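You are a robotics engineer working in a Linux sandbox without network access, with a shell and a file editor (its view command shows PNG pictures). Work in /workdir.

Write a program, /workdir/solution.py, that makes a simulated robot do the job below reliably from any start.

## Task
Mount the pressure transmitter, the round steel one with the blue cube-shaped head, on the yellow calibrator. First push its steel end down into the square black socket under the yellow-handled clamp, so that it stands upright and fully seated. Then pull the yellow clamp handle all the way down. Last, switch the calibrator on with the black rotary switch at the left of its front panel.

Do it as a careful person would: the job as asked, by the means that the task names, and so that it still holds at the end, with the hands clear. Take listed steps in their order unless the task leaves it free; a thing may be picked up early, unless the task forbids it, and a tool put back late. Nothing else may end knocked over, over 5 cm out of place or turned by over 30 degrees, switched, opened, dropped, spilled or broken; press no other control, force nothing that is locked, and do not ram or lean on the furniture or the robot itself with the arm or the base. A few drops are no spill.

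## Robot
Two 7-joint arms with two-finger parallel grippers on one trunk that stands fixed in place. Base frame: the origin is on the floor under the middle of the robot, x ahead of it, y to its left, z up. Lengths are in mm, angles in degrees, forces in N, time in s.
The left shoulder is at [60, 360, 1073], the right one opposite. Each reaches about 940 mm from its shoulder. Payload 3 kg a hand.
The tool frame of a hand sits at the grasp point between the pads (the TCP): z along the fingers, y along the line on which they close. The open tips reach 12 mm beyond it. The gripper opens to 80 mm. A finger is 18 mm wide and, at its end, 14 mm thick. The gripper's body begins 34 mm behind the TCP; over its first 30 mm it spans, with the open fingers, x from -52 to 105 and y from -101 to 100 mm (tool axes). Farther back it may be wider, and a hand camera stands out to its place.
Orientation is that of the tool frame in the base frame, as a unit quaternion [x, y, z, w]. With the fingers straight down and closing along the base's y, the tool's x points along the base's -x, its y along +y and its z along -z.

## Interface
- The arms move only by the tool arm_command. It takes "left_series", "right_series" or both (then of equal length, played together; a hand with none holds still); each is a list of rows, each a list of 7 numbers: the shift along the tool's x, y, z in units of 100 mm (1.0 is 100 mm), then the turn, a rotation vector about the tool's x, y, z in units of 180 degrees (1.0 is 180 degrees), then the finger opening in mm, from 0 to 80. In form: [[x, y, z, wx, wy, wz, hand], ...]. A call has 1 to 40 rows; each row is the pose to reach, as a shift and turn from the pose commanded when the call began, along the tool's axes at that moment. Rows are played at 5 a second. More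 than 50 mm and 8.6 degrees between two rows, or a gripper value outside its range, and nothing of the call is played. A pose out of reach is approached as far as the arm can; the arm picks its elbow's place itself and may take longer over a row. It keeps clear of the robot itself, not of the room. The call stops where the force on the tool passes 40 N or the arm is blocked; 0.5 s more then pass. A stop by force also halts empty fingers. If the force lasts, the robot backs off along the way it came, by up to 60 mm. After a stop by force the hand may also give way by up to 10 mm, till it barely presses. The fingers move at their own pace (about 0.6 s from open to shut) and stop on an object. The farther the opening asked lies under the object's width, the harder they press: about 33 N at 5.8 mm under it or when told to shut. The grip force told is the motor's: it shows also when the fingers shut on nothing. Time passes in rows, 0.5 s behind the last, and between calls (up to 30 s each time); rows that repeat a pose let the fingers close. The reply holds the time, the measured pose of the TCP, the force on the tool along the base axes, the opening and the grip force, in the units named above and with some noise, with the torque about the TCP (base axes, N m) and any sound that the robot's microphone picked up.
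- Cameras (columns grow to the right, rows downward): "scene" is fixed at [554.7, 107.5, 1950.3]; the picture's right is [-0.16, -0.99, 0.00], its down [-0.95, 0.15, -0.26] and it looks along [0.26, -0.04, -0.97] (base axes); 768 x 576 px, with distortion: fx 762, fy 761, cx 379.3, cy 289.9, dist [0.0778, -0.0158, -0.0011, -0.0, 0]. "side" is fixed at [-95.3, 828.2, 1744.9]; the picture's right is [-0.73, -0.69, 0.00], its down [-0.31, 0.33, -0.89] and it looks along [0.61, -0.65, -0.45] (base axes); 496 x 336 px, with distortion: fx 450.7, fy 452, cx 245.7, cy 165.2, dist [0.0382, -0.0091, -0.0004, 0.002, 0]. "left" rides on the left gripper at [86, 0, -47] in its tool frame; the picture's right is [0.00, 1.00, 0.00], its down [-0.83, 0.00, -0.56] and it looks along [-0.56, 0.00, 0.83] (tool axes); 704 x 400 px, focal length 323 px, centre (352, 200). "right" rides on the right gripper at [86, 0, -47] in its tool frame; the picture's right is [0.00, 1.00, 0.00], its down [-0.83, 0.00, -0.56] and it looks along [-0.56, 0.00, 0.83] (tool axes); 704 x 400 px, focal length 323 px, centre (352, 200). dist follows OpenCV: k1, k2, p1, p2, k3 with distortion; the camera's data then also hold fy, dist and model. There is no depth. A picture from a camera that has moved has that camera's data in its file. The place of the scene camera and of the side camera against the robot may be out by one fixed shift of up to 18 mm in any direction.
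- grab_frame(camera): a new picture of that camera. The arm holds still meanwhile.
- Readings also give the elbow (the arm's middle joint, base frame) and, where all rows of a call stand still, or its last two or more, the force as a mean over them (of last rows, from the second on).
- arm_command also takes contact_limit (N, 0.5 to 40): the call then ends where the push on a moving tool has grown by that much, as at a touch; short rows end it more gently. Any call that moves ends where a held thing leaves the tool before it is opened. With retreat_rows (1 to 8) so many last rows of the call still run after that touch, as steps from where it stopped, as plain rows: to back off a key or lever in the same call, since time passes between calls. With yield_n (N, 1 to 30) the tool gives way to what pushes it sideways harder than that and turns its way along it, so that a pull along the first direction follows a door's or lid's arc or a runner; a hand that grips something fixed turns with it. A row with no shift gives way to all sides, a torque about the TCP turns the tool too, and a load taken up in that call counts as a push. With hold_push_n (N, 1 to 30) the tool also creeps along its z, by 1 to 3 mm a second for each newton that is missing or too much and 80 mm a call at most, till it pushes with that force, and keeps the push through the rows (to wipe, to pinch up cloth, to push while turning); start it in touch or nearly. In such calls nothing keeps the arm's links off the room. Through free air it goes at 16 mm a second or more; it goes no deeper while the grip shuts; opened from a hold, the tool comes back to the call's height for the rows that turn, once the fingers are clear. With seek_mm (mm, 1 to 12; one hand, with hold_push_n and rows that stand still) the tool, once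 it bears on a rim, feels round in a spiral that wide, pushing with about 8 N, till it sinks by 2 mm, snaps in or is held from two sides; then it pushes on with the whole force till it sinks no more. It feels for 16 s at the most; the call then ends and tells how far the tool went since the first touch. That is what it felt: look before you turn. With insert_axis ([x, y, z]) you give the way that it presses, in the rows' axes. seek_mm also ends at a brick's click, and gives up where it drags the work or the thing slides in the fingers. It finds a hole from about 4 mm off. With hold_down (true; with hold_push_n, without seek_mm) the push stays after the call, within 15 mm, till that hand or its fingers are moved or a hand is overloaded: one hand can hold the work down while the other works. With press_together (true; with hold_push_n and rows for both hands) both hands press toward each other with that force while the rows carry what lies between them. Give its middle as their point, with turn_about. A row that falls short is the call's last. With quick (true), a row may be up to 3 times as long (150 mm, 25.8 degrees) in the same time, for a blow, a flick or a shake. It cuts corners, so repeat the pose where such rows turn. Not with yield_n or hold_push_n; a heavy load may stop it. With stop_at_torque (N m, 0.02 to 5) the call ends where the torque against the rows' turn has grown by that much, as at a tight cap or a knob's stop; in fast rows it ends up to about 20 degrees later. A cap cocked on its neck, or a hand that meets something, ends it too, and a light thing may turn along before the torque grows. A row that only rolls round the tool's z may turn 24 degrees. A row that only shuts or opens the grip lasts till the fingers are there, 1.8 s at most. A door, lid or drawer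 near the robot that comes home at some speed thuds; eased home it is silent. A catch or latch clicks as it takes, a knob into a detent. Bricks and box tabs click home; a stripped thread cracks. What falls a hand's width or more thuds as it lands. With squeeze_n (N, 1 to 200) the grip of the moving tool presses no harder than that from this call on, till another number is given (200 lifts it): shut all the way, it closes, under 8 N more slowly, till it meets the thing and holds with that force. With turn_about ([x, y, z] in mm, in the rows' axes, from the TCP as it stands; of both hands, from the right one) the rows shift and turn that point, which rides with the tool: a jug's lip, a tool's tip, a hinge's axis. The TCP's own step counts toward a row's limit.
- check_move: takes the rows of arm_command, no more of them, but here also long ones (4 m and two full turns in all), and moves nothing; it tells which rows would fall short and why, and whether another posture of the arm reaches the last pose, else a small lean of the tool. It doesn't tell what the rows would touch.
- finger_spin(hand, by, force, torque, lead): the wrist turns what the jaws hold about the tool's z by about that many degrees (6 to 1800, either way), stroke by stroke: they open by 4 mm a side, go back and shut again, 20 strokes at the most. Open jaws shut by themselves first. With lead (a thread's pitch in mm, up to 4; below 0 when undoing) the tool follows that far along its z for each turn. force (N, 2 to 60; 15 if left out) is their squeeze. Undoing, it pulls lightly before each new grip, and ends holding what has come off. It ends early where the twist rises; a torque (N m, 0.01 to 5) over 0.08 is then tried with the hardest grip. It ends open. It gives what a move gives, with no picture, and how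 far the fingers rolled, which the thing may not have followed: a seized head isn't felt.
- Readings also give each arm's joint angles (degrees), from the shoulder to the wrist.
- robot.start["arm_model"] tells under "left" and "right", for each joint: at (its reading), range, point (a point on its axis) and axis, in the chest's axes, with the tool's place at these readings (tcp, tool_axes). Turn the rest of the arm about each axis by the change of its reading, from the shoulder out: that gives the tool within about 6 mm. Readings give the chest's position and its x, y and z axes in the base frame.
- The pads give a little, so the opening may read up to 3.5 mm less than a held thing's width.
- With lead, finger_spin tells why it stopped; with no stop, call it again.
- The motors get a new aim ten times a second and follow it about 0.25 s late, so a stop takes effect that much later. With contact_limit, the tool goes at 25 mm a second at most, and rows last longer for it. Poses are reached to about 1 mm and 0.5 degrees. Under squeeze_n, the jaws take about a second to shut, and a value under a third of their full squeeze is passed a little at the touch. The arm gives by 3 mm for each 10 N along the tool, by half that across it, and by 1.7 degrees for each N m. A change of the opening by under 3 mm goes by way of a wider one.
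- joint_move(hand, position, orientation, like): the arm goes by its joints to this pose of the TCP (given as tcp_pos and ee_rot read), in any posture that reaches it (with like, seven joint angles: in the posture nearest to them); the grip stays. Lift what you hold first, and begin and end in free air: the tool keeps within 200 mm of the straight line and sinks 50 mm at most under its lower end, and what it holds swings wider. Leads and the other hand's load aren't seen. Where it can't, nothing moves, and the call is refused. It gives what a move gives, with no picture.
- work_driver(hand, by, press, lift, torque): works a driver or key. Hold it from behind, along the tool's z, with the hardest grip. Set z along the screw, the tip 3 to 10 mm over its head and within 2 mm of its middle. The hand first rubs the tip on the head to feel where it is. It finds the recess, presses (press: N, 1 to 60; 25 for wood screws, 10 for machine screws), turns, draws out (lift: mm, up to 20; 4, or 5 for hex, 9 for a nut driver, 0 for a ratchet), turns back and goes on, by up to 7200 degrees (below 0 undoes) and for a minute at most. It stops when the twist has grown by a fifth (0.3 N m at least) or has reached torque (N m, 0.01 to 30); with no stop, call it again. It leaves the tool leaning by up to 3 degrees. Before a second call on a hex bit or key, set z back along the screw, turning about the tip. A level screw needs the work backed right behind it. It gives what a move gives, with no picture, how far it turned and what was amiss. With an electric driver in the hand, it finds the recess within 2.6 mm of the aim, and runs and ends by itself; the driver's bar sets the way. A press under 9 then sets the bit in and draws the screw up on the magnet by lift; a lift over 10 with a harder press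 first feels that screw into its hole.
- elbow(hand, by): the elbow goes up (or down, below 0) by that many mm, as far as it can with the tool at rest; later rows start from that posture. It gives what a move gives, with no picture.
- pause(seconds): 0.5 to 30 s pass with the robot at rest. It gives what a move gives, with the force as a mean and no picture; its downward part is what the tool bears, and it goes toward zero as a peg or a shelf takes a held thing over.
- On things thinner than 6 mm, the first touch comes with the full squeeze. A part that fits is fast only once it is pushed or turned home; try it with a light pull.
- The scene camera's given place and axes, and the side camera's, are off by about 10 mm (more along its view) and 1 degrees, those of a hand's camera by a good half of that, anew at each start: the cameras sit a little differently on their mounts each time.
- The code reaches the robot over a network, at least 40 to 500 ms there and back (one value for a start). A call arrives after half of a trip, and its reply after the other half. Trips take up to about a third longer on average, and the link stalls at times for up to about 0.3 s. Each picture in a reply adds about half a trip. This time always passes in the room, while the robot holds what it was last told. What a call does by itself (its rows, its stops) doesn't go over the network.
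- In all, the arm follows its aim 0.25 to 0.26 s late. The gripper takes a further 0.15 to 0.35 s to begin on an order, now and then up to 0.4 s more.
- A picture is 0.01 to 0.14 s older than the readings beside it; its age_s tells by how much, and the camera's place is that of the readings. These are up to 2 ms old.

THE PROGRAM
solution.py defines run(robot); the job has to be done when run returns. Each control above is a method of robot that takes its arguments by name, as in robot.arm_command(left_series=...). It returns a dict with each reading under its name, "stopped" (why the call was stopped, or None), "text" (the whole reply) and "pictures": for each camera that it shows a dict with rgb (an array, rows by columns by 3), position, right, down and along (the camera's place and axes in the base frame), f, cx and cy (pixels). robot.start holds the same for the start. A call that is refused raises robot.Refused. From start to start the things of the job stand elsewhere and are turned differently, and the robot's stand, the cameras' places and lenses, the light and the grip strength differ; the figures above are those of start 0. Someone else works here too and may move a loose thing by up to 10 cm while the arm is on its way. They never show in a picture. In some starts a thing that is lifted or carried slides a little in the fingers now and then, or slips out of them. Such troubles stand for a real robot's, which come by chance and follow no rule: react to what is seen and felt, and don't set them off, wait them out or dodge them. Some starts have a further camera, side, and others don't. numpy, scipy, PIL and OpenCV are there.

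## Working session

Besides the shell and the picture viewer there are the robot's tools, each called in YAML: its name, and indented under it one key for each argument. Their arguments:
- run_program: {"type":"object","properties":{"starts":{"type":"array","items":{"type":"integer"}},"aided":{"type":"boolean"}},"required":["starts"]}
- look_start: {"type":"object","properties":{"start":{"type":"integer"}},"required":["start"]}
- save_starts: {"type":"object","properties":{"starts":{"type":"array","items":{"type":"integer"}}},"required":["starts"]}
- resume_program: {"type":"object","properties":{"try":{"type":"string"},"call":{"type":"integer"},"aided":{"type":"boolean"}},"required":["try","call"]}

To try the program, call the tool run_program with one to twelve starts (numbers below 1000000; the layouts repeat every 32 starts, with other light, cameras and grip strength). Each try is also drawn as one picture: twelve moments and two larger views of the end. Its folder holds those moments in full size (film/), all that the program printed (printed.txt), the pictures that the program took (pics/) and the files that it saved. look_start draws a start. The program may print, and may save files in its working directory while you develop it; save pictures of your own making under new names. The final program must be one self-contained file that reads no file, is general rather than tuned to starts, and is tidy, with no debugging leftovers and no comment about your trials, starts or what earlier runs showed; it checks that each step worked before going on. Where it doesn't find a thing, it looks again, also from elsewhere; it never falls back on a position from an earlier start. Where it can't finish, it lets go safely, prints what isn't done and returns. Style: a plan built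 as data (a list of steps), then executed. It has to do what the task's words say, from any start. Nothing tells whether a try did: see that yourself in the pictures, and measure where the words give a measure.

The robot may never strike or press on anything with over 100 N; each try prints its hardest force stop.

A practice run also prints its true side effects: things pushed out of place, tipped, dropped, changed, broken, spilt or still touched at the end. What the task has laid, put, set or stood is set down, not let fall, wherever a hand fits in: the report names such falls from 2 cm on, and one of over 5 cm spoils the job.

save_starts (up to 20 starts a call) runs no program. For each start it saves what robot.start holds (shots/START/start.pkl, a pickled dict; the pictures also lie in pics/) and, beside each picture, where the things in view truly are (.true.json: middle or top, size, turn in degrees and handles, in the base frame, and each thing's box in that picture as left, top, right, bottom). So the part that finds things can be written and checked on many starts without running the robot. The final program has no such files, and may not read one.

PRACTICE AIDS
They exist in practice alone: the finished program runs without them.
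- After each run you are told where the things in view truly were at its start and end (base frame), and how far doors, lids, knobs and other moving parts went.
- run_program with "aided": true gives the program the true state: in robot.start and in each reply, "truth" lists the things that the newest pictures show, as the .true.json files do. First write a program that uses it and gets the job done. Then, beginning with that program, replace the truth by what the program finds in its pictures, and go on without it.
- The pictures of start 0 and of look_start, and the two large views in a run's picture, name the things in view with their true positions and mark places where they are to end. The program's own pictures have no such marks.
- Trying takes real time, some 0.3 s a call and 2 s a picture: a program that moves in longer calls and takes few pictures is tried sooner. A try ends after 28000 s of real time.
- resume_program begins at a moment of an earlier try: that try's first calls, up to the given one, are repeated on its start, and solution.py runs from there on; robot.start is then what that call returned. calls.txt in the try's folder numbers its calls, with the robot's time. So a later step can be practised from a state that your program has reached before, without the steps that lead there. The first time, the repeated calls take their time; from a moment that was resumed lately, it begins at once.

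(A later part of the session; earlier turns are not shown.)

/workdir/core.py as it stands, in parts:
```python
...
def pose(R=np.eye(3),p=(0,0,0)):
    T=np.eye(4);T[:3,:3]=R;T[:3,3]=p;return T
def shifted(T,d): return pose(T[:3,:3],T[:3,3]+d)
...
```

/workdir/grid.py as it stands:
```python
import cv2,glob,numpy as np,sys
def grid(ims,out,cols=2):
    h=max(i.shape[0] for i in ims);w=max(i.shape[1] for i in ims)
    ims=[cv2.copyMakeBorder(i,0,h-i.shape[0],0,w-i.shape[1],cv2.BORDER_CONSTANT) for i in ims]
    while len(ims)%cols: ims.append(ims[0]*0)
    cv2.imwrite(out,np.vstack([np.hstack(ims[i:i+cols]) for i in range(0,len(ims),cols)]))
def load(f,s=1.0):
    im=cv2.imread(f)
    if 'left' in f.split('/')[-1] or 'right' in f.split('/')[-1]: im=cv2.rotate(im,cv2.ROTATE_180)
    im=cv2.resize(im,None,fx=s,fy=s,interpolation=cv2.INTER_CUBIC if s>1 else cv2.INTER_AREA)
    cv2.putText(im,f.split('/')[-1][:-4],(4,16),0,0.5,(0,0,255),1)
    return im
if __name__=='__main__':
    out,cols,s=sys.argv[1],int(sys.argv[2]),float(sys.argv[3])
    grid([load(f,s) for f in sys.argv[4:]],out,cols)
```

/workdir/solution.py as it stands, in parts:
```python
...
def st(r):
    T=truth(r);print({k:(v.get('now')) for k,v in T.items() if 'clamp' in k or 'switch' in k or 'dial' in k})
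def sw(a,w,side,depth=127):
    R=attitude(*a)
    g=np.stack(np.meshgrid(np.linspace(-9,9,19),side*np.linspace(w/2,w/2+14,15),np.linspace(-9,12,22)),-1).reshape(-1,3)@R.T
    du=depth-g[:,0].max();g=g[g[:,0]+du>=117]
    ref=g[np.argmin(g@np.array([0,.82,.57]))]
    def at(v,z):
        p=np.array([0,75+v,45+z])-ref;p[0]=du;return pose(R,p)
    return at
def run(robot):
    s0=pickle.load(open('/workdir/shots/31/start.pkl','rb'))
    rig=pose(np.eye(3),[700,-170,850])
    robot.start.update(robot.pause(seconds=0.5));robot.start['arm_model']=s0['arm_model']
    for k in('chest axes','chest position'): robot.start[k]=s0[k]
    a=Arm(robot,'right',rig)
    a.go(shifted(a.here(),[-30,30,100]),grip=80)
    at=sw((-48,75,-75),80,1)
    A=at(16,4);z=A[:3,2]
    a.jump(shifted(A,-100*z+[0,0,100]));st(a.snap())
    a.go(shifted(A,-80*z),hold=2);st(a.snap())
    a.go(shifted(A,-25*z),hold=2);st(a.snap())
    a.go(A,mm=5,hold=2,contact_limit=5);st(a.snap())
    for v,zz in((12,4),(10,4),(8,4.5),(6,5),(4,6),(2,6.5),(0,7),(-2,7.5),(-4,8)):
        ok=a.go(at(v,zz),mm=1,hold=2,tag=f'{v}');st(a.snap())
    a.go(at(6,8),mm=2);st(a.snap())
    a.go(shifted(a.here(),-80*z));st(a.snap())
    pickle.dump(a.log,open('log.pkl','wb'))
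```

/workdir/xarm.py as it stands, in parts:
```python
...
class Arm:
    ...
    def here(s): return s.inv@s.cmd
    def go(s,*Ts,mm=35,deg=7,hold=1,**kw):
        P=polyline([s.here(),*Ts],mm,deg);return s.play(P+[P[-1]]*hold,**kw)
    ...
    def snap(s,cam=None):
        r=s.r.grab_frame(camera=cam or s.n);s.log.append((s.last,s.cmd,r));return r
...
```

View /workdir/work/a.png

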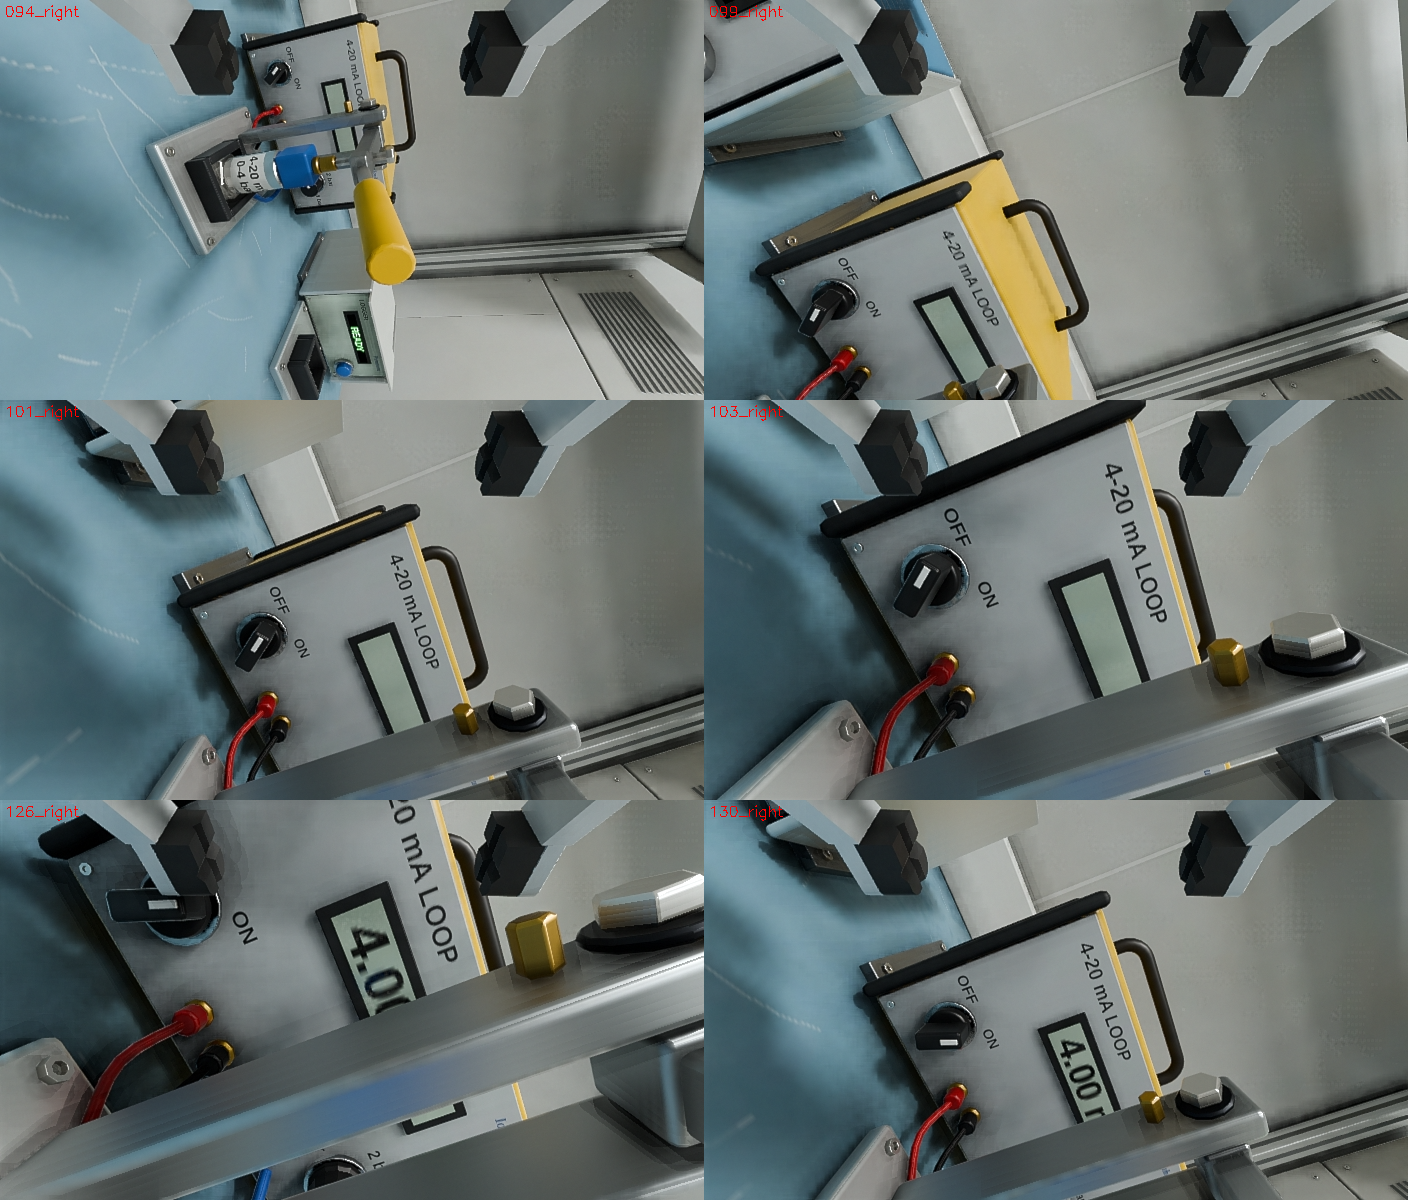

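```bash
cd /workdir; tail -8 runs/008_start31/calls.txt; python3 - <<'EOF'
s=open('solution.py').read()
i=s.index("    a.go(shifted(a.here(),[-30,30,100]),grip=80)")
s=s[:i]+'''    at=sw((-48,75,-75),80,1);A=at(16,4);z=A[:3,2]
    a.cmd=rig@at(-4,8);a.grip=80
    for v,zz in((-6,7.5),(-8,7),(-10,6.5),(-12,6),(-14,5.5)):
        ok=a.go(at(v,zz),mm=1,hold=2,tag=f'{v}');st(a.snap())
    a.go(at(6,8),mm=2);st(a.snap())
    a.go(shifted(a.here(),-80*z));st(a.snap())
    pickle.dump(a.log,open('log.pkl','wb'))
'''
open('solution.py','w').write(s)
EOF
```

```text
101 120.5 s arm_command
102 120.6 s grab_frame
103 122.3 s arm_command
104 122.4 s grab_frame
105 124.3 s arm_command
106 124.4 s grab_frame
107 125.8 s arm_command
108 125.9 s grab_frame
```

resume_program:
  try: "008_start31"
  call: 104
  aided: true

```text
start 31: the program ran to its end; ended at 137 s after 15 calls; force stops 0; side effects: none; picture: runs/009_start31/film.png
truly, at the start (base frame, mm): pressure transmitter middle [630.0, -368.0, 898.0], turned 65.0 degrees; transmitter port top [700.0, -170.0, 862.0], turned -90.0 degrees; transmitter clamp middle [770.0, -170.0, 1100.0], turned to 85.0 degrees (shut 0.0, open 85.0); loop calibrator power switch middle [829.0, -95.0, 895.0], turned to -0.0 degrees (shut 0.0, open 70.0); register clamp head middle [743.0, 170.0, 1020.0], slid to -0.0 (shut 0.0, open 9.0); register clamp middle [780.0, 170.0, 1050.0], turned to 85.0 degrees (shut 0.0, open 85.0)
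truly, at the end (base frame, mm): pressure transmitter middle [704.0, -170.0, 910.0], turned 90.0 degrees; transmitter port top [700.0, -170.0, 862.0], turned -90.0 degrees; transmitter clamp middle [673.0, -170.0, 1011.0], turned to -0.0 degrees (shut 0.0, open 85.0); loop calibrator power switch middle [829.0, -95.0, 895.0], turned to 70.0 degrees (shut 0.0, open 70.0); transmitter clamp head middle [700.0, -170.0, 979.0], slid to 4.0 (shut 0.0, open 9.0); register run button middle [834.0, 65.0, 900.0], slid to -0.0 (shut 0.0, open 4.0); register drive spindle middle [742.0, 140.0, 884.0], slid to 0.0 (shut -1.0, open 17.0); register clamp head middle [743.0, 170.0, 1020.0], slid to -0.0 (shut 0.0, open 9.0); loop pressure dial middle [827.0, -238.0, 900.0], turned to -0.0 degrees (shut 0.0, open 180.0); register clamp middle [780.0, 170.0, 1050.0], turned to 85.0 degrees (shut 0.0, open 85.0); meter register middle [557.0, 70.0, 873.0], turned -98.0 degrees; register test rig power switch middle [829.0, 235.0, 895.0], turned to -0.0 degrees (shut 0.0, open 70.0); meter register middle [562.0, 220.0, 873.0], turned -84.0 degrees; gas card drawer middle [715.0, -350.0, 708.0], slid to 0.0 (shut 0.0, open 420.0)
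truly, parts that move: transmitter clamp turns from 0 (shut) to 85 (open) degrees: 85 at the start, -0 to 85 on the way, -0 at the end; loop calibrator power switch turns from 0 (shut) to 70 (open) degrees: -0 at the start, -0 to 70 on the way, 70 at the end; register clamp head slides from 0 (shut) to 9 (open) mm: -0 at the start, -0 to -0 on the way, -0 at the end; register clamp turns from 0 (shut) to 85 (open) degrees: 85 at the start, 85 to 85 on the way, 85 at the end; transmitter clamp head slides from 0 (shut) to 9 (open) mm: 4 at the start, 4 to 4 on the way, 4 at the end; register drive spindle slides from -1 (shut) to 17 (open) mm: 0 at the start, 0 to 0 on the way, 0 at the end; loop pressure dial turns from 0 (shut) to 180 (open) degrees: -0 at the start, -0 to -0 on the way, -0 at the end; register run button slides from 0 (shut) to 4 (open) mm: -0 at the start, -0 to -0 on the way, -0 at the end
1 q [ 42  53 -17  73 -71  65  45] ['heard: click']
{'transmitter clamp': -0.0, 'loop calibrator power switch': 70.0, 'transmitter clamp head': 4.0, 'loop pressure dial': -0.0, 'register clamp head': -0.0, 'register clamp': 85.0, 'register test rig power switch': -0.0}
-8 t 126.8 p [109.5  63.2 109. ] err [-1.5  4.6  2.5] [0.6 0.3 0.1] F [-4.9  4.2  4.3] M [0.3, 0.2, 0.1] w 79.7 0.1 q [ 42  53 -17  73 -71  65  45] []
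{'transmitter clamp': -0.0, 'loop calibrator power switch': 70.0, 'transmitter clamp head': 4.0, 'loop pressure dial': -0.0, 'register clamp head': -0.0, 'register clamp': 85.0, 'register test rig power switch': -0.0}
-10 t 128.6 p [109.3  62.8 108.8] err [-1.7  6.2  2.8] [0.9 0.  0.3] F [-2.4  7.4  5. ] M [0.47, 0.1, 0.05] w 79.6 0.1 q [ 42  52 -17  74 -71  65  46] []
{'transmitter clamp': -0.0, 'loop calibrator power switch': 70.0, 'transmitter clamp head': 4.0, 'loop pressure dial': -0.0, 'register clamp head': -0.0, 'register clamp': 85.0, 'register test rig power switch': -0.0}
-12 t 130.3 p [109.7  62.3 108.6] err [-1.3  7.7  3.1] [1.1 0.3 0.3] F [-4.5  9.   6. ] M [0.5, 0.19, 0.09] w 79.7 0.2 q [ 42  52 -17  74 -71  64  46] []
{'transmitter clamp': -0.0, 'loop calibrator power switch': 70.0, 'transmitter clamp head': 4.0, 'loop pressure dial': -0.0, 'register clamp head': -0.0, 'register clamp': 85.0, 'register test rig power switch': -0.0}
-14 t 132.1 p [109.7  61.5 108.3] err [-1.3  8.9  3.3] [1.4 0.  0.5] F [-2. 12.  5.] M [0.68, 0.09, 0.1] w 80.0 0.1 q [ 42  52 -17  74 -71  64  46] []
{'transmitter clamp': -0.0, 'loop calibrator power switch': 70.0, 'transmitter clamp head': 4.0, 'loop pressure dial': -0.0, 'register clamp head': -0.0, 'register clamp': 85.0, 'register test rig power switch': -0.0}
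 t 135.3 p [111.2  71.7 107.6] err [ 0.2 -0.9  0.1] [ 0.   0.1 -0.1] F [-0.6  1.  -0.2] M [-0.04, 0.01, -0.02] w 80.1 0.0 q [ 42  54 -17  70 -71  67  44] []
{'transmitter clamp': -0.0, 'loop calibrator power switch': 70.0, 'transmitter clamp head': 4.0, 'loop pressure dial': -0.0, 'register clamp head': -0.0, 'register clamp': 85.0, 'register test rig power switch': -0.0}
 t 136.9 p [ 61.7 128.5 128.3] err [ 2.4 -1.5  0.1] [ 0.   0.1 -0.1] F [-0.7  0.6 -0.4] M [0.04, 0.03, -0.02] w 80.1 0.0 q [ 48  50 -15  74 -69  73  45] []
{'transmitter clamp': -0.0, 'loop calibrator power switch': 70.0, 'transmitter clamp head': 4.0, 'register clamp head': -0.0, 'loop pressure dial': -0.0, 'register clamp': 85.0, 'register test rig power switch': -0.0}
```

```bash
cd /workdir; cat runs/009_start31/printed.txt | sed "s/'transmitter clamp[^,]*,//g" | cut -c1-200
```

```text
-6 t 125.0 p [109.4  63.5 109.1] err [-1.6  2.9  2.1] [0.5 0.3 0.1] F [-4.5  3.3  3.2] M [0.23, 0.22, 0.1] w 79.7 0.1 q [ 42  53 -17  73 -71  65  45] ['heard: click']
{ 'loop calibrator power switch': 70.0,  'loop pressure dial': -0.0, 'register clamp head': -0.0, 'register clamp': 85.0, 'register test rig power switch': -0.0}
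-8 t 126.8 p [109.5  63.2 109. ] err [-1.5  4.6  2.5] [0.6 0.3 0.1] F [-4.9  4.2  4.3] M [0.3, 0.2, 0.1] w 79.7 0.1 q [ 42  53 -17  73 -71  65  45] []
{ 'loop calibrator power switch': 70.0,  'loop pressure dial': -0.0, 'register clamp head': -0.0, 'register clamp': 85.0, 'register test rig power switch': -0.0}
-10 t 128.6 p [109.3  62.8 108.8] err [-1.7  6.2  2.8] [0.9 0.  0.3] F [-2.4  7.4  5. ] M [0.47, 0.1, 0.05] w 79.6 0.1 q [ 42  52 -17  74 -71  65  46] []
{ 'loop calibrator power switch': 70.0,  'loop pressure dial': -0.0, 'register clamp head': -0.0, 'register clamp': 85.0, 'register test rig power switch': -0.0}
-12 t 130.3 p [109.7  62.3 108.6] err [-1.3  7.7  3.1] [1.1 0.3 0.3] F [-4.5  9.   6. ] M [0.5, 0.19, 0.09] w 79.7 0.2 q [ 42  52 -17  74 -71  64  46] []
{ 'loop calibrator power switch': 70.0,  'loop pressure dial': -0.0, 'register clamp head': -0.0, 'register clamp': 85.0, 'register test rig power switch': -0.0}
-14 t 132.1 p [109.7  61.5 108.3] err [-1.3  8.9  3.3] [1.4 0.  0.5] F [-2. 12.  5.] M [0.68, 0.09, 0.1] w 80.0 0.1 q [ 42  52 -17  74 -71  64  46] []
{ 'loop calibrator power switch': 70.0,  'loop pressure dial': -0.0, 'register clamp head': -0.0, 'register clamp': 85.0, 'register test rig power switch': -0.0}
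 t 135.3 p [111.2  71.7 107.6] err [ 0.2 -0.9  0.1] [ 0.   0.1 -0.1] F [-0.6  1.  -0.2] M [-0.04, 0.01, -0.02] w 80.1 0.0 q [ 42  54 -17  70 -71  67  44] []
{ 'loop calibrator power switch': 70.0,  'loop pressure dial': -0.0, 'register clamp head': -0.0, 'register clamp': 85.0, 'register test rig power switch': -0.0}
 t 136.9 p [ 61.7 128.5 128.3] err [ 2.4 -1.5  0.1] [ 0.   0.1 -0.1] F [-0.7  0.6 -0.4] M [0.04, 0.03, -0.02] w 80.1 0.0 q [ 48  50 -15  74 -69  73  45] []
{ 'loop calibrator power switch': 70.0,  'register clamp head': -0.0, 'loop pressure dial': -0.0, 'register clamp': 85.0, 'register test rig power switch': -0.0}
```

```bash
cd /workdir; cat > work/t1.py <<'EOF'
import sys;sys.path.insert(0,'/workdir')
from xarm import *
import cv2
np.set_printoptions(precision=2)
for run in('006','007','008'):
    for last,cmd,r in pickle.load(open(f'runs/{run}_start31/log.pkl','rb')):
        if 'right' not in r['pictures']: continue
        p=r['pictures']['right'];T=pose(Rotation.from_quat(last['right_ee_rot']).as_matrix(),last['right_tcp_pos'])
        C=pose(np.array([p['right'],p['down'],p['along']]).T,p['position'])
        D=np.linalg.inv(T)@C
        print(run,D[:3,3],np.degrees(Rotation.from_matrix(D[:3,:3].T@np.array([[0,1,0],[-.8273,0,-.5617],[-.5617,0,.8273]]).T).as_rotvec()),np.round(last['right_joint angles']),p.get('age_s'))
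print({k:v for k,v in p.items() if k!='rgb'})
EOF
python3 work/t1.py
python3 - <<'EOF'
import cv2,sys
sys.path.insert(0,'/workdir')
from grid import grid
ims=[]
for f in ['runs/008_start31/pics/094_right.png','shots/3/pics/000_left.png','shots/7/pics/000_right.png','shots/12/pics/000_left.png']:
    im=cv2.imread('/workdir/'+f);c=cv2.hconcat([im[280:400,130:270],im[280:400,434:574]]);ims.append(cv2.resize(c,None,fx=2.8,fy=2.8,interpolation=cv2.INTER_CUBIC))
grid(ims,'/workdir/work/a.png',2)
EOF
```

```text
006 [ 86.47  -0.8  -46.82] [0.09 0.05 0.09] [ -6.  -2.   7. 140. -28.  22.  50.] 0.074
006 [ 86.16  -0.64 -46.94] [0.05 0.01 0.02] [ -7.  10.   4. 135. -40.  15.  59.] 0.066
006 [ 86.16  -0.64 -46.94] [0.08 0.03 0.04] [ -7.  10.   4. 135. -40.  15.  59.] 0.08
006 [ 86.51  -0.62 -46.4 ] [0.09 0.08 0.09] [ -8.   5.   6. 136. -33.  19.  52.] 0.075
006 [ 86.62  -0.85 -46.8 ] [ 0.02 -0.08  0.02] [  2.  19.  15. 117. -30.  23.  40.] 0.072
006 [ 86.65  -0.72 -46.69] [-0.01 -0.02  0.06] [  2.  20.  14. 117. -31.  22.  41.] 0.076
006 [ 86.55  -0.74 -46.88] [-0.03 -0.    0.05] [  4.  21.  13. 116. -32.  23.  42.] 0.094
006 [ 86.65  -0.49 -46.61] [0.02 0.03 0.03] [  1.  21.  15. 117. -29.  20.  39.] 0.075
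006 [ 86.42  -0.55 -46.73] [0.04 0.03 0.11] [  2.  22.  14. 115. -30.  22.  40.] 0.092
006 [ 86.5   -0.79 -47.09] [-0.03  0.01 -0.02] [  3.  20.  13. 118. -31.  20.  42.] 0.085
006 [ 86.5   -0.69 -46.97] [ 0.01 -0.02  0.09] [  3.  22.  13. 116. -31.  21.  42.] 0.078
006 [ 86.41  -0.69 -46.93] [ 0.02 -0.02  0.07] [  3.  22.  13. 116. -31.  21.  42.] 0.072
006 [ 86.13  -0.89 -46.79] [-0.08 -0.03  0.08] [  1.  10.  17. 122. -23.  26.  36.] 0.092
007 [ 84.93   0.63 -46.83] [ 0.   -0.01  0.05] [ 37.  18.   1.  93. -78.  78. -78.] 0.099
007 [ 85.28   0.39 -47.21] [ 0.01 -0.    0.04] [ 30.  23.  -3.  90. -81.  68. -78.] 0.073
007 [ 85.29   0.46 -47.14] [0.01 0.   0.04] [ 30.  23.  -3.  90. -81.  68. -78.] 0.068
007 [ 86.55   0.73 -46.67] [ 0.1  -0.14 -0.04] [ 39.  18.   0. 117. -73.  86.  44.] 0.098
007 [ 86.31   0.54 -46.78] [ 0.02 -0.03  0.01] [ 39.  18.   0. 117. -73.  86.  44.] 0.068
007 [ 86.55   0.59 -46.55] [ 0.06 -0.02  0.02] [ 45.  20.   5. 112. -67.  95.  44.] 0.095
008 [ 86.21   0.16 -47.1 ] [ 0.17 -0.09  0.05] [ 50.  44. -14.  72. -68.  78.  37.] 0.087
008 [ 86.84   0.24 -46.6 ] [ 0.11 -0.05  0.11] [ 48.  52. -14.  72. -69.  74.  45.] 0.082
008 [ 86.84   0.53 -46.45] [ 0.11 -0.05  0.1 ] [ 44.  54. -16.  70. -70.  69.  44.] 0.066
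008 [ 86.79   0.26 -46.97] [ 0.13 -0.02  0.11] [ 42.  56. -16.  69. -70.  67.  44.] 0.08
008 [ 86.84   0.05 -47.1 ] [ 0.05 -0.04  0.17] [ 42.  55. -16.  70. -70.  67.  44.] 0.098
008 [ 86.82   0.43 -47.17] [ 0.03 -0.08 -0.01] [ 42.  55. -16.  70. -70.  67.  44.] 0.082
008 [ 86.74   0.65 -47.13] [ 0.05 -0.11 -0.04] [ 42.  55. -16.  70. -70.  66.  44.] 0.079
008 [ 86.51   0.37 -47.27] [ 0.09 -0.03  0.12] [ 42.  54. -16.  70. -70.  66.  45.] 0.085
008 [ 86.74   0.44 -47.  ] [ 0.09 -0.06  0.08] [ 42.  54. -16.  71. -70.  66.  45.] 0.081
008 [ 86.7    0.72 -47.1 ] [ 0.01 -0.01 -0.02] [ 42.  53. -16.  72. -71.  66.  45.] 0.088
008 [ 86.64   0.34 -46.95] [ 0.13 -0.06  0.1 ] [ 42.  53. -16.  72. -71.  66.  45.] 0.094
008 [ 86.47   0.85 -46.99] [0.04 0.04 0.01] [ 42.  53. -16.  72. -71.  66.  45.] 0.09
008 [ 86.65   0.31 -46.87] [ 0.07 -0.12  0.1 ] [ 42.  53. -17.  73. -71.  66.  45.] 0.067
008 [ 86.85   0.45 -46.87] [ 0.12 -0.07  0.05] [ 42.  54. -17.  70. -71.  67.  44.] 0.072
008 [ 86.51   0.46 -46.52] [ 0.08  0.01 -0.02] [ 48.  50. -15.  74. -69.  73.  45.] 0.07
{'position': array([663.1, -55.9, 969.6]), 'right': array([ 0.02,  0.36, -0.93]), 'down': array([0.27, 0.9 , 0.35]), 'along': array([ 0.96, -0.26, -0.07]), 'f': 322.8, 'cx': 352.0, 'cy': 200.0, 'age_s': 0.07}
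```

View /workdir/work/a.png

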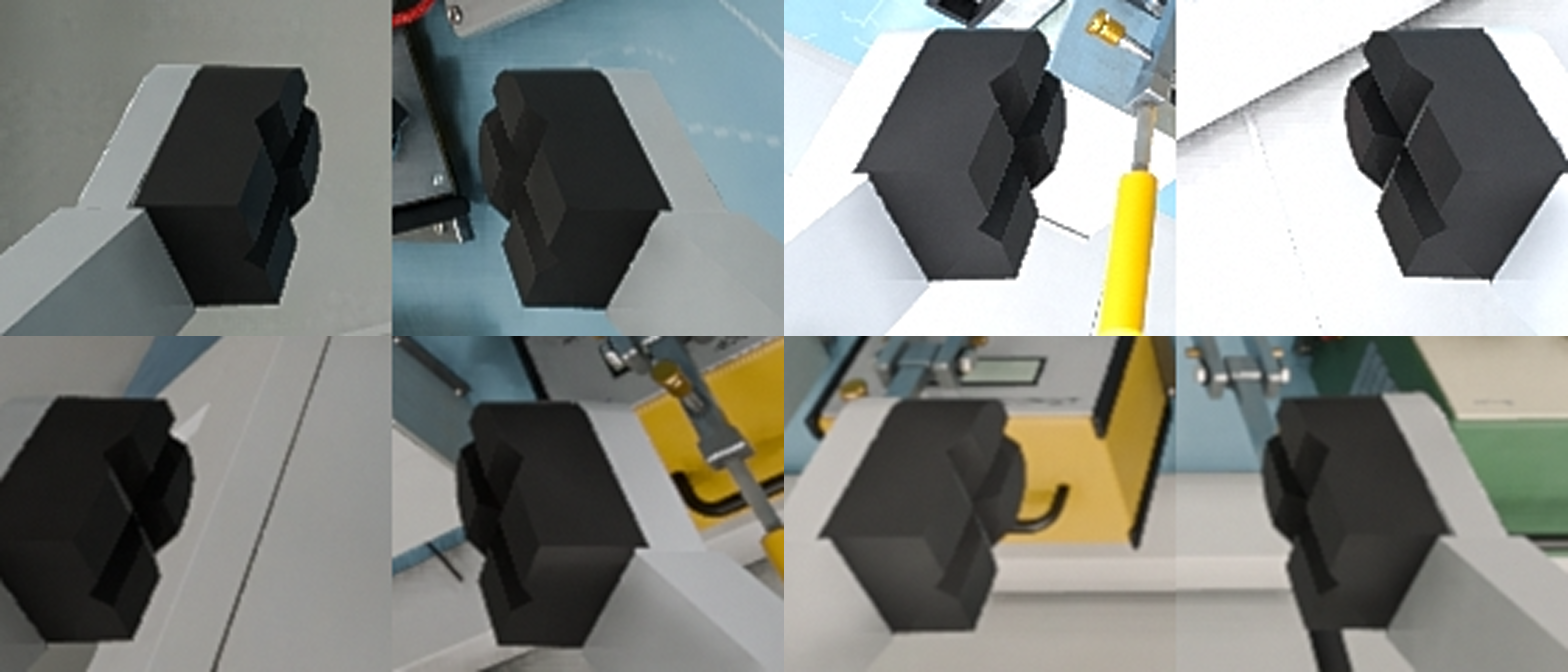

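```bash
cd /workdir; cat > work/t1.py <<'EOF'
import sys;sys.path.insert(0,'/workdir')
from xarm import *
np.set_printoptions(precision=2)
M=pose(np.array([[0,1,0],[-.8273,0,-.5617],[-.5617,0,.8273]]).T,[86,0,-47])
def one(last,p,side):
    T=pose(Rotation.from_quat(last[side+'_ee_rot']).as_matrix(),last[side+'_tcp_pos'])
    C=pose(np.array([p['right'],p['down'],p['along']]).T,p['position'])@np.linalg.inv(M)
    return C[:3,3]-T[:3,3],np.degrees(Rotation.from_matrix(C[:3,:3]@T[:3,:3].T).as_rotvec())
for run in('006','007','008'):
    o=[np.r_[one(last,r['pictures']['right'],'right')] for last,cmd,r in pickle.load(open(f'runs/{run}_start31/log.pkl','rb')) if 'right' in r['pictures']]
    print(np.array(o)[::2])
for i in range(0,32,3):
    s=pickle.load(open(f'shots/{i}/start.pkl','rb'));print(i,*one(s,s['pictures']['left'],'left'),*one(s,s['pictures']['right'],'right'),s['pictures']['left']['f'],s['pictures']['right']['f'],s['pictures']['left']['rgb'].shape,list(s['pictures']))
print({k:np.array(v).tolist() for k,v in s['pictures']['left'].items() if k!='rgb'})
print(open('runs/008_start31/pics/094_right.json').read())
EOF
python3 work/t1.py; python3 bench.py
```

```text
[[-0.65 -0.59 -0.21 -0.13 -0.04 -0.  ]
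 [-0.37 -0.54  0.01 -0.07 -0.05 -0.01]
 [-0.46 -0.72 -0.4   0.02 -0.02  0.08]
 [-0.46 -0.69 -0.38 -0.04  0.03  0.03]
 [-0.26 -0.51 -0.36 -0.11 -0.04  0.03]
 [-0.43 -0.59 -0.22 -0.07 -0.01  0.06]
 [-0.03 -0.79 -0.39 -0.06  0.08  0.06]]
[[-0.65 -0.5  -0.98 -0.03  0.04  0.03]
 [-0.63 -0.18 -0.59 -0.01  0.02  0.03]
 [-0.24 -0.2  -0.62  0.    0.03  0.02]]
[[-0.27  0.34 -0.25 -0.03  0.04  0.2 ]
 [-0.31 -0.48 -0.93 -0.09  0.03  0.12]
 [-0.72 -0.26 -0.39 -0.15  0.06  0.07]
 [-0.64  0.02 -0.85  0.06  0.07  0.08]
 [-0.59 -0.07 -0.69 -0.06  0.04  0.12]
 [-0.49 -0.02 -0.58 -0.09  0.03  0.15]
 [-0.43 -0.17 -0.69 -0.06  0.11  0.11]
 [-0.09 -0.37 -0.61  0.01 -0.04  0.07]]
0 [ 0.  -0.2  1.2] [-0.03  0.   -0.05] [ 0.4   0.52 -0.41] [-0.09  0.    0.06] 322.8 322.8 (400, 704, 3) ['scene', 'right', 'left', 'side']
3 [-0.97 -0.18  0.26] [-0.03 -0.04 -0.03] [-0.07  0.61 -0.24] [-0.02 -0.04 -0.05] 322.8 322.8 (400, 704, 3) ['scene', 'right', 'left', 'side']
6 [-0.23  0.1   1.14] [-0.1   0.04 -0.01] [-2.25  0.24 -2.3 ] [-0.09  0.07  0.01] 322.8 322.8 (400, 704, 3) ['scene', 'right', 'left', 'side']
9 [0.38 0.08 1.23] [-0.03 -0.09  0.  ] [ 0.44 -0.75 -0.33] [-0.03 -0.05 -0.02] 322.8 322.8 (400, 704, 3) ['scene', 'right', 'left', 'side']
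12 [-0.03  0.    1.01] [-0.01 -0.08  0.01] [ 1.07  0.8  -0.36] [ 0.01 -0.09  0.06] 322.8 322.8 (400, 704, 3) ['scene', 'right', 'left', 'side']
15 [-0.03 -0.35  1.1 ] [-0.04 -0.07 -0.02] [ 0.16  0.84 -0.09] [-0.02 -0.07 -0.03] 322.8 322.8 (400, 704, 3) ['scene', 'right', 'left', 'side']
18 [ 0.3  -0.1   1.49] [ 0.02 -0.12  0.12] [ 0.19  1.12 -0.32] [ 0.03 -0.12  0.14] 322.8 322.8 (400, 704, 3) ['scene', 'right', 'left', 'side']
21 [0.1  0.2  0.99] [ 0.06  0.01 -0.03] [ 0.7   0.38 -0.12] [ 0.08  0.01 -0.06] 322.8 322.8 (400, 704, 3) ['scene', 'right', 'left', 'side']
24 [0.2  0.08 1.39] [-0.16  0.01  0.08] [-0.51 -0.24 -0.13] [-0.17  0.02  0.07] 322.8 322.8 (400, 704, 3) ['scene', 'right', 'left', 'side']
27 [0.22 0.39 1.23] [-0.09 -0.15 -0.02] [ 1.02 -0.71 -0.07] [-0.07 -0.15 -0.03] 322.8 322.8 (400, 704, 3) ['scene', 'right', 'left', 'side']
30 [ 0.14 -0.5   1.35] [ 0.   -0.04 -0.07] [ 0.21  0.85 -0.6 ] [ 0.05 -0.   -0.06] 322.8 322.8 (400, 704, 3) ['scene', 'right', 'left', 'side']
{'position': [423.7, 344.5, 1443.6], 'right': [0.0012, 1.0, -0.0], 'down': [0.827, -0.001, 0.5623], 'along': [0.5623, -0.0006, -0.827], 'f': 322.8, 'cx': 352.0, 'cy': 200.0, 'age_s': 0.071}
{"position": [449.5, -91.7, 1048.4], "right": [-0.1596, 0.2055, -0.9656], "down": [0.4395, 0.8906, 0.1169], "along": [0.8839, -0.4058, -0.2324], "f": 322.8, "cx": 352.0, "cy": 200.0, "age_s": 0.075}
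0 [-54.  69.] 117 shoulders [-403.  782.] [-912.  273.]
1 [-172.  110.] 120 shoulders [-403.  782.] [-912.  273.]
2 [-98.  19.] 78 shoulders [-403.  583.] [-912.   74.]
3 [-202.   76.] 92 shoulders [-403.  632.] [-912.  123.]
4 [-204.  204.] 0 shoulders [-403.  583.] [-912.   74.]
5 [-34.  78.] -167 shoulders [-740.  430.] [-740. -290.]
6 [-100.  -53.] -92 shoulders [-403.  782.] [-912.  273.]
7 [ -4. -69.] 108 shoulders [-403.  632.] [-912.  123.]
8 [-48.  86.] 177 shoulders [-640.  530.] [-640. -190.]
9 [-199.    8.] -125 shoulders [-453.  582.] [-962.   73.]
10 [-105.  102.] 106 shoulders [-403.  583.] [-912.   74.]
11 [-42. -80.] -176 shoulders [-640.  530.] [-640. -190.]
12 [ 43. 115.] -63 shoulders [-640.  730.] [-640.   10.]
13 [  73. -154.] 42 shoulders [-640.  530.] [-640. -190.]
14 [ 41. 177.] -138 shoulders [-403.  583.] [-912.   74.]
15 [-100.   60.] 39 shoulders [-403.  583.] [-912.   74.]
16 [-87. -76.] -6 shoulders [-403.  782.] [-912.  273.]
17 [-71.  11.] 98 shoulders [-403.  782.] [-912.  273.]
18 [-200.   -2.] 70 shoulders [-403.  583.] [-912.   74.]
19 [  8. -70.] -66 shoulders [-403.  482.] [-912.  -27.]
20 [ 11. 152.] -124 shoulders [-640.  780.] [-640.   60.]
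21 [-135.   95.] 26 shoulders [-403.  632.] [-912.  123.]
22 [-69. 332.] -114 shoulders [-403.  532.] [-912.   23.]
23 [-190.  141.] 27 shoulders [-403.  583.] [-912.   74.]
24 [-44.  91.] -96 shoulders [-640.  730.] [-640.   10.]
25 [-81.  95.] -113 shoulders [-740.  430.] [-740. -290.]
26 [-43. 185.] -169 shoulders [-403.  583.] [-912.   74.]
27 [  23. -172.] 116 shoulders [-690.  580.] [-690. -140.]
28 [-129.  -29.] 71 shoulders [-340.  310.] [-1060.   310.]
29 [ -70. -118.] -51 shoulders [-690.  480.] [-690. -240.]
30 [-196. -132.] 90 shoulders [-403.  583.] [-912.   74.]
31 [ -70. -198.] -25 shoulders [-640.  530.] [-640. -190.]
```

View /workdir/work/a.png

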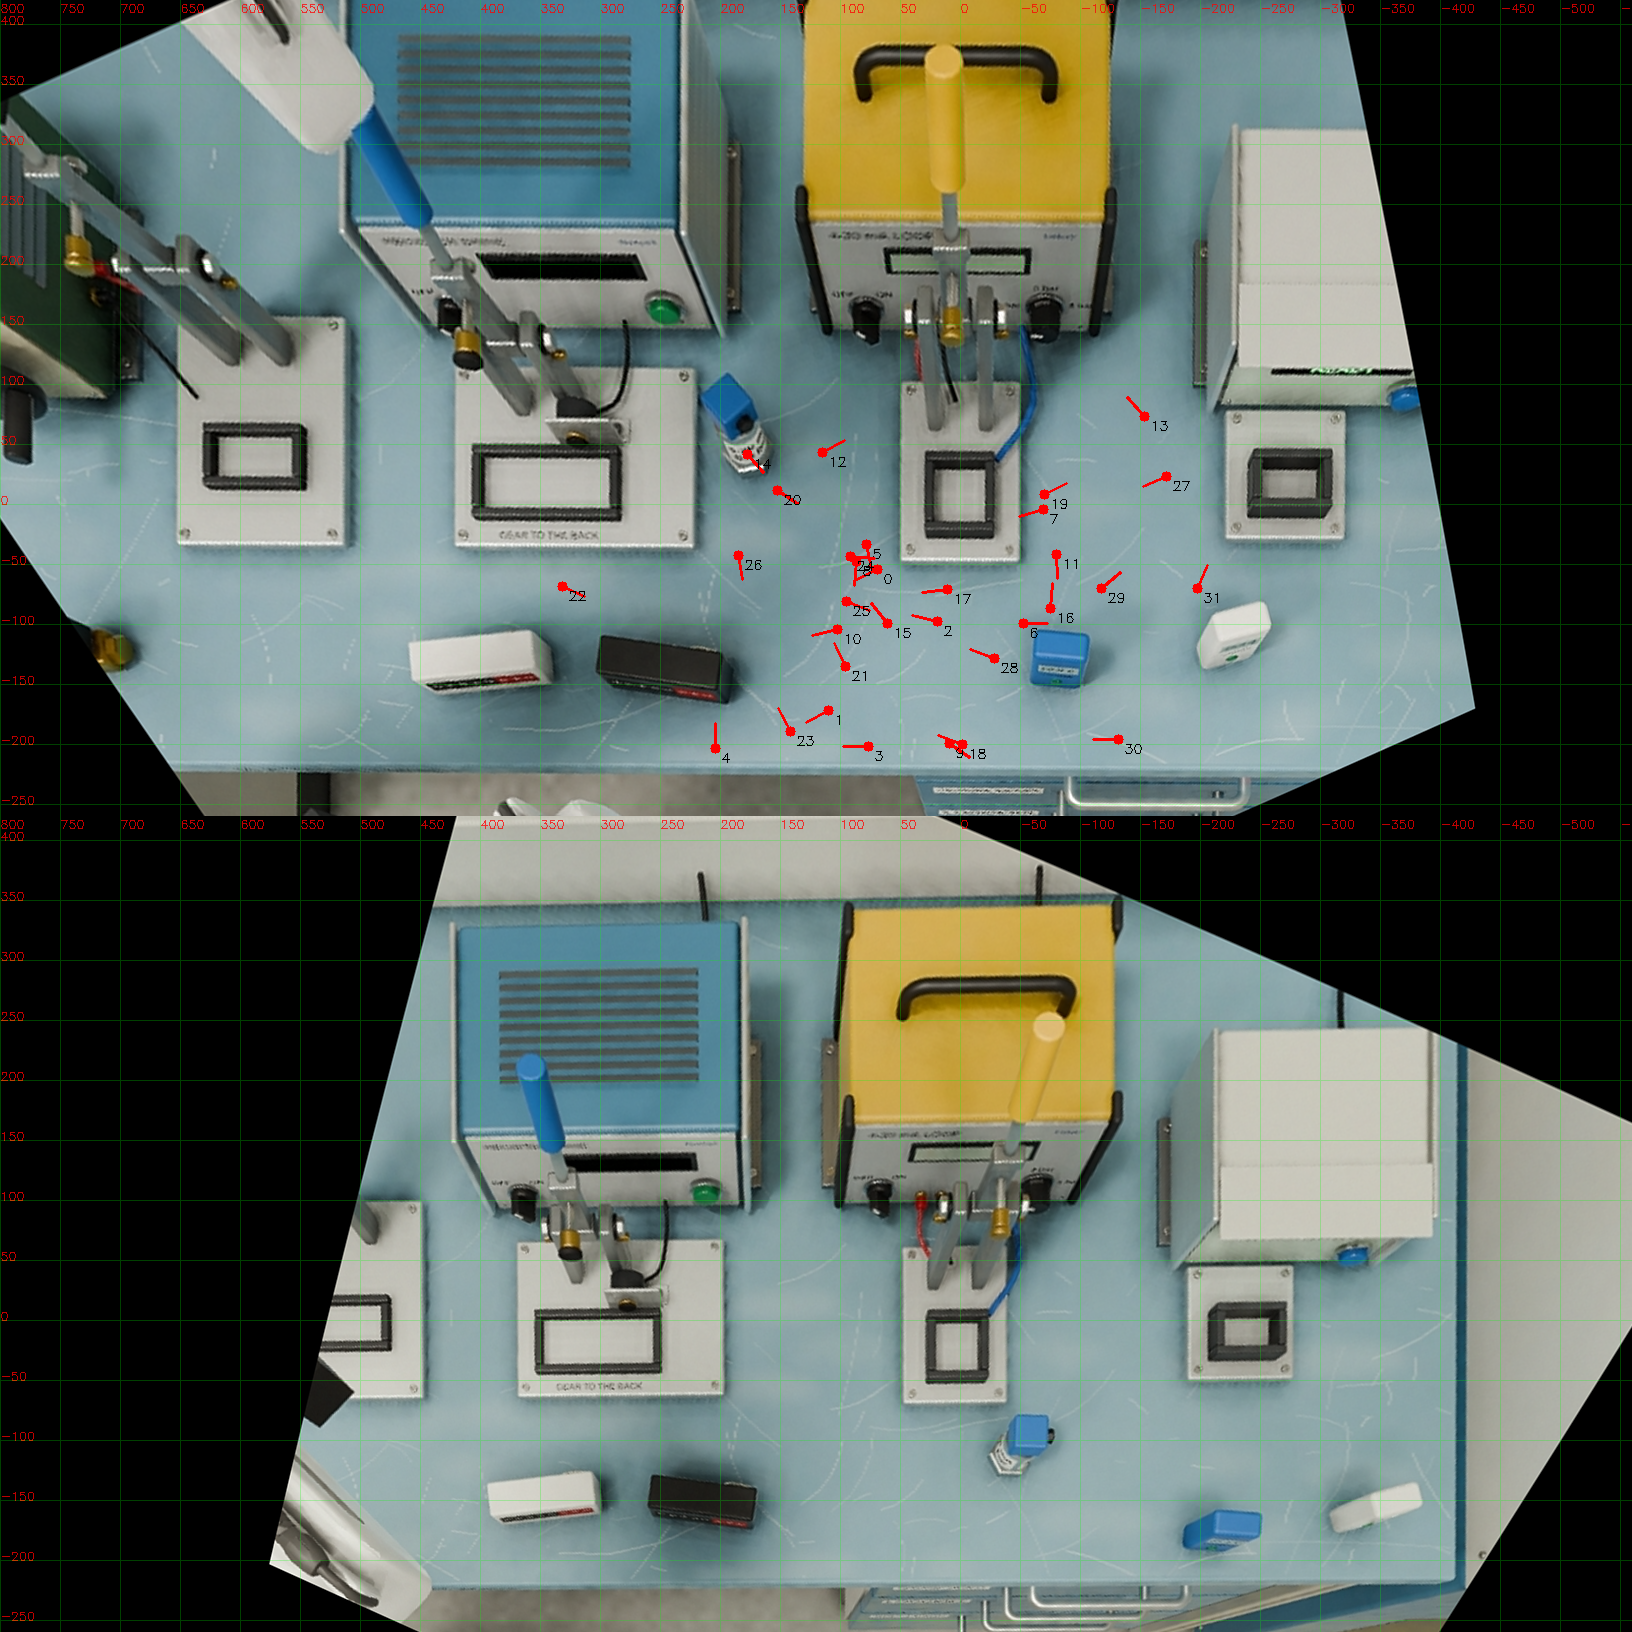

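```bash
cd /workdir; ls shots/*/pics/000_side.png | wc -l; python3 grid.py work/a.png 3 1 $(for i in 5 25 29 8 11 0 28 20 14; do ls shots/$i/pics/000_side.png 2>/dev/null || ls shots/$i/pics/000_right.png; done)
```

```text
32
```

View /workdir/work/a.png

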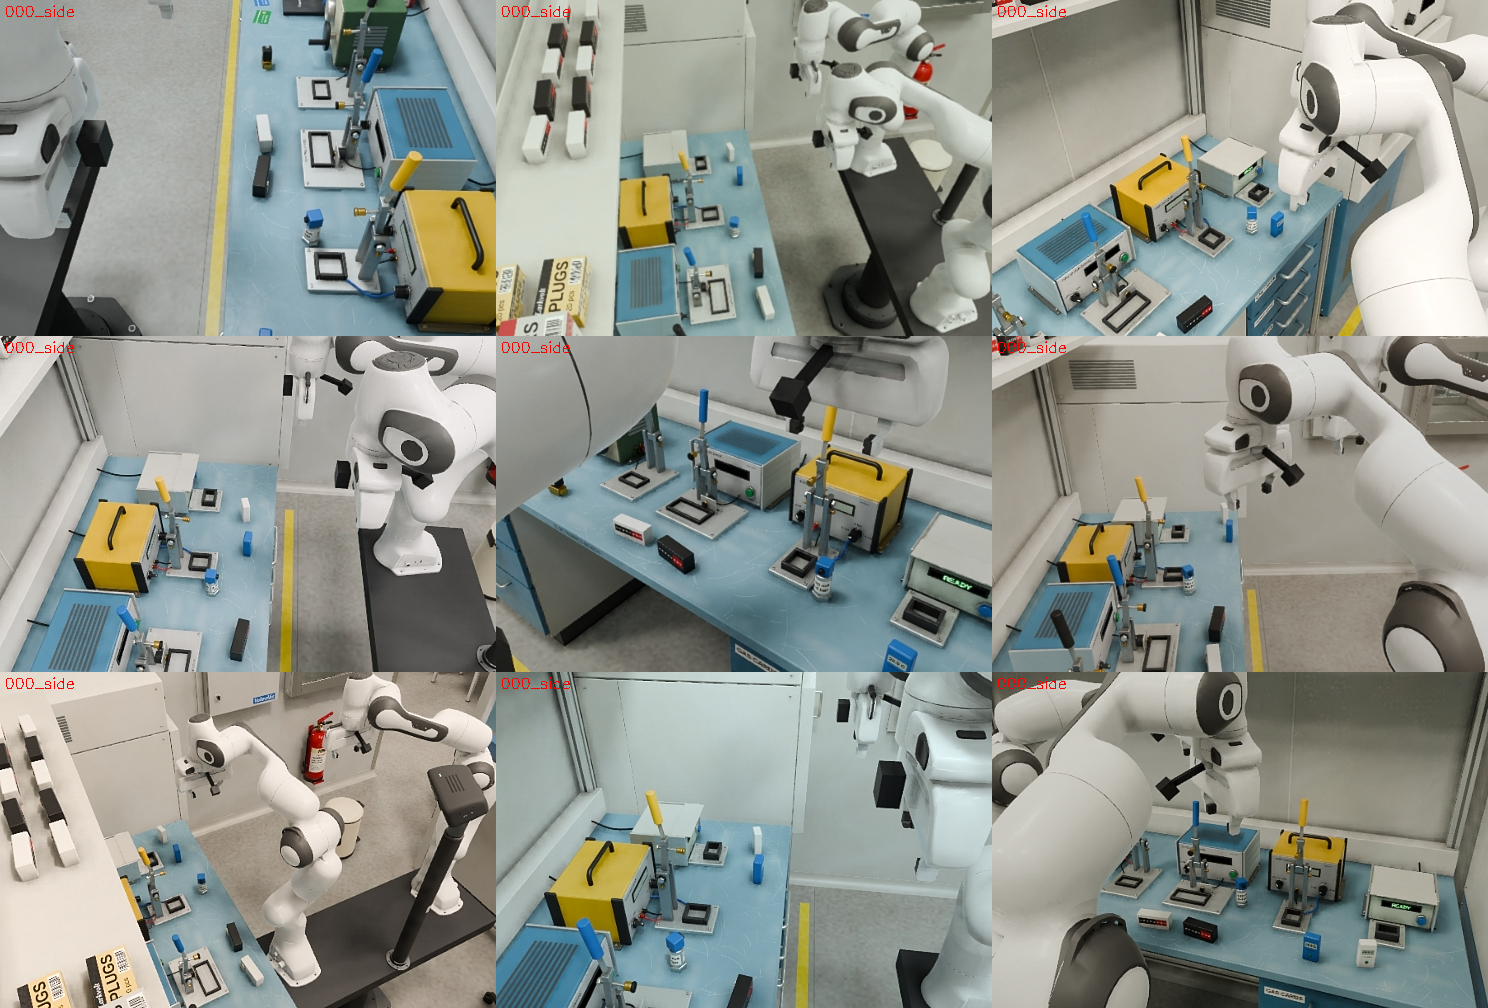

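```bash
cd /workdir; cat > work/t2.py <<'EOF'
import sys;sys.path.insert(0,'/workdir')
from bench import *
np.set_printoptions(suppress=True,precision=0)
def ray(i,px,base=False):
    s,T,F=load(i);F[2,3]=850;p=s['pictures']['side']
    d=np.array(p['along'])+(px[0]-p['cx'])/p['f']*np.array(p['right'])+(px[1]-p['cy'])/p['f']*np.array(p['down'])
    if base: return np.array(p['position']),d
    Fi=np.linalg.inv(F);return Fi[:3,:3]@p['position']+Fi[:3,3],Fi[:3,:3]@d
for i,px in((25,(124,40)),(25,(115,300)),(28,(150,280)),(28,(80,110)),(29,(40,45)),(8,(30,35)),(0,(40,35))):
    o,d=ray(i,px);print(i,o,[ (o+d*(z-o[2])/d[2])[[0,2]] for z in(500,550,600,650,700)])
for px in((400,290),(455,120),(455,95)):
    o,d=ray(28,px,True);print(o+d*(0-o[1])/d[1])
EOF
python3 work/t2.py
```

```text
25 [  46. 1059. 1424.] [array([260., 500.]), array([248., 550.]), array([237., 600.]), array([225., 650.]), array([213., 700.])]
25 [  46. 1059. 1424.] [array([256., 500.]), array([245., 550.]), array([234., 600.]), array([222., 650.]), array([211., 700.])]
28 [ 248. 1102. 1448.] [array([191., 500.]), array([194., 550.]), array([197., 600.]), array([200., 650.]), array([203., 700.])]
28 [ 248. 1102. 1448.] [array([197., 500.]), array([200., 550.]), array([203., 600.]), array([205., 650.]), array([208., 700.])]
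29 [-690.  752. 1039.] [array([654., 500.]), array([529., 550.]), array([405., 600.]), array([280., 650.]), array([156., 700.])]
8 [-205.  809. 1161.] [array([483., 500.]), array([431., 550.]), array([379., 600.]), array([327., 650.]), array([275., 700.])]
0 [-182. 1223.  895.] [array([709., 500.]), array([596., 550.]), array([484., 600.]), array([371., 650.]), array([258., 700.])]
[-185.    0.  726.]
[-125.    0. 1525.]
[ -96.    0. 1590.]
```

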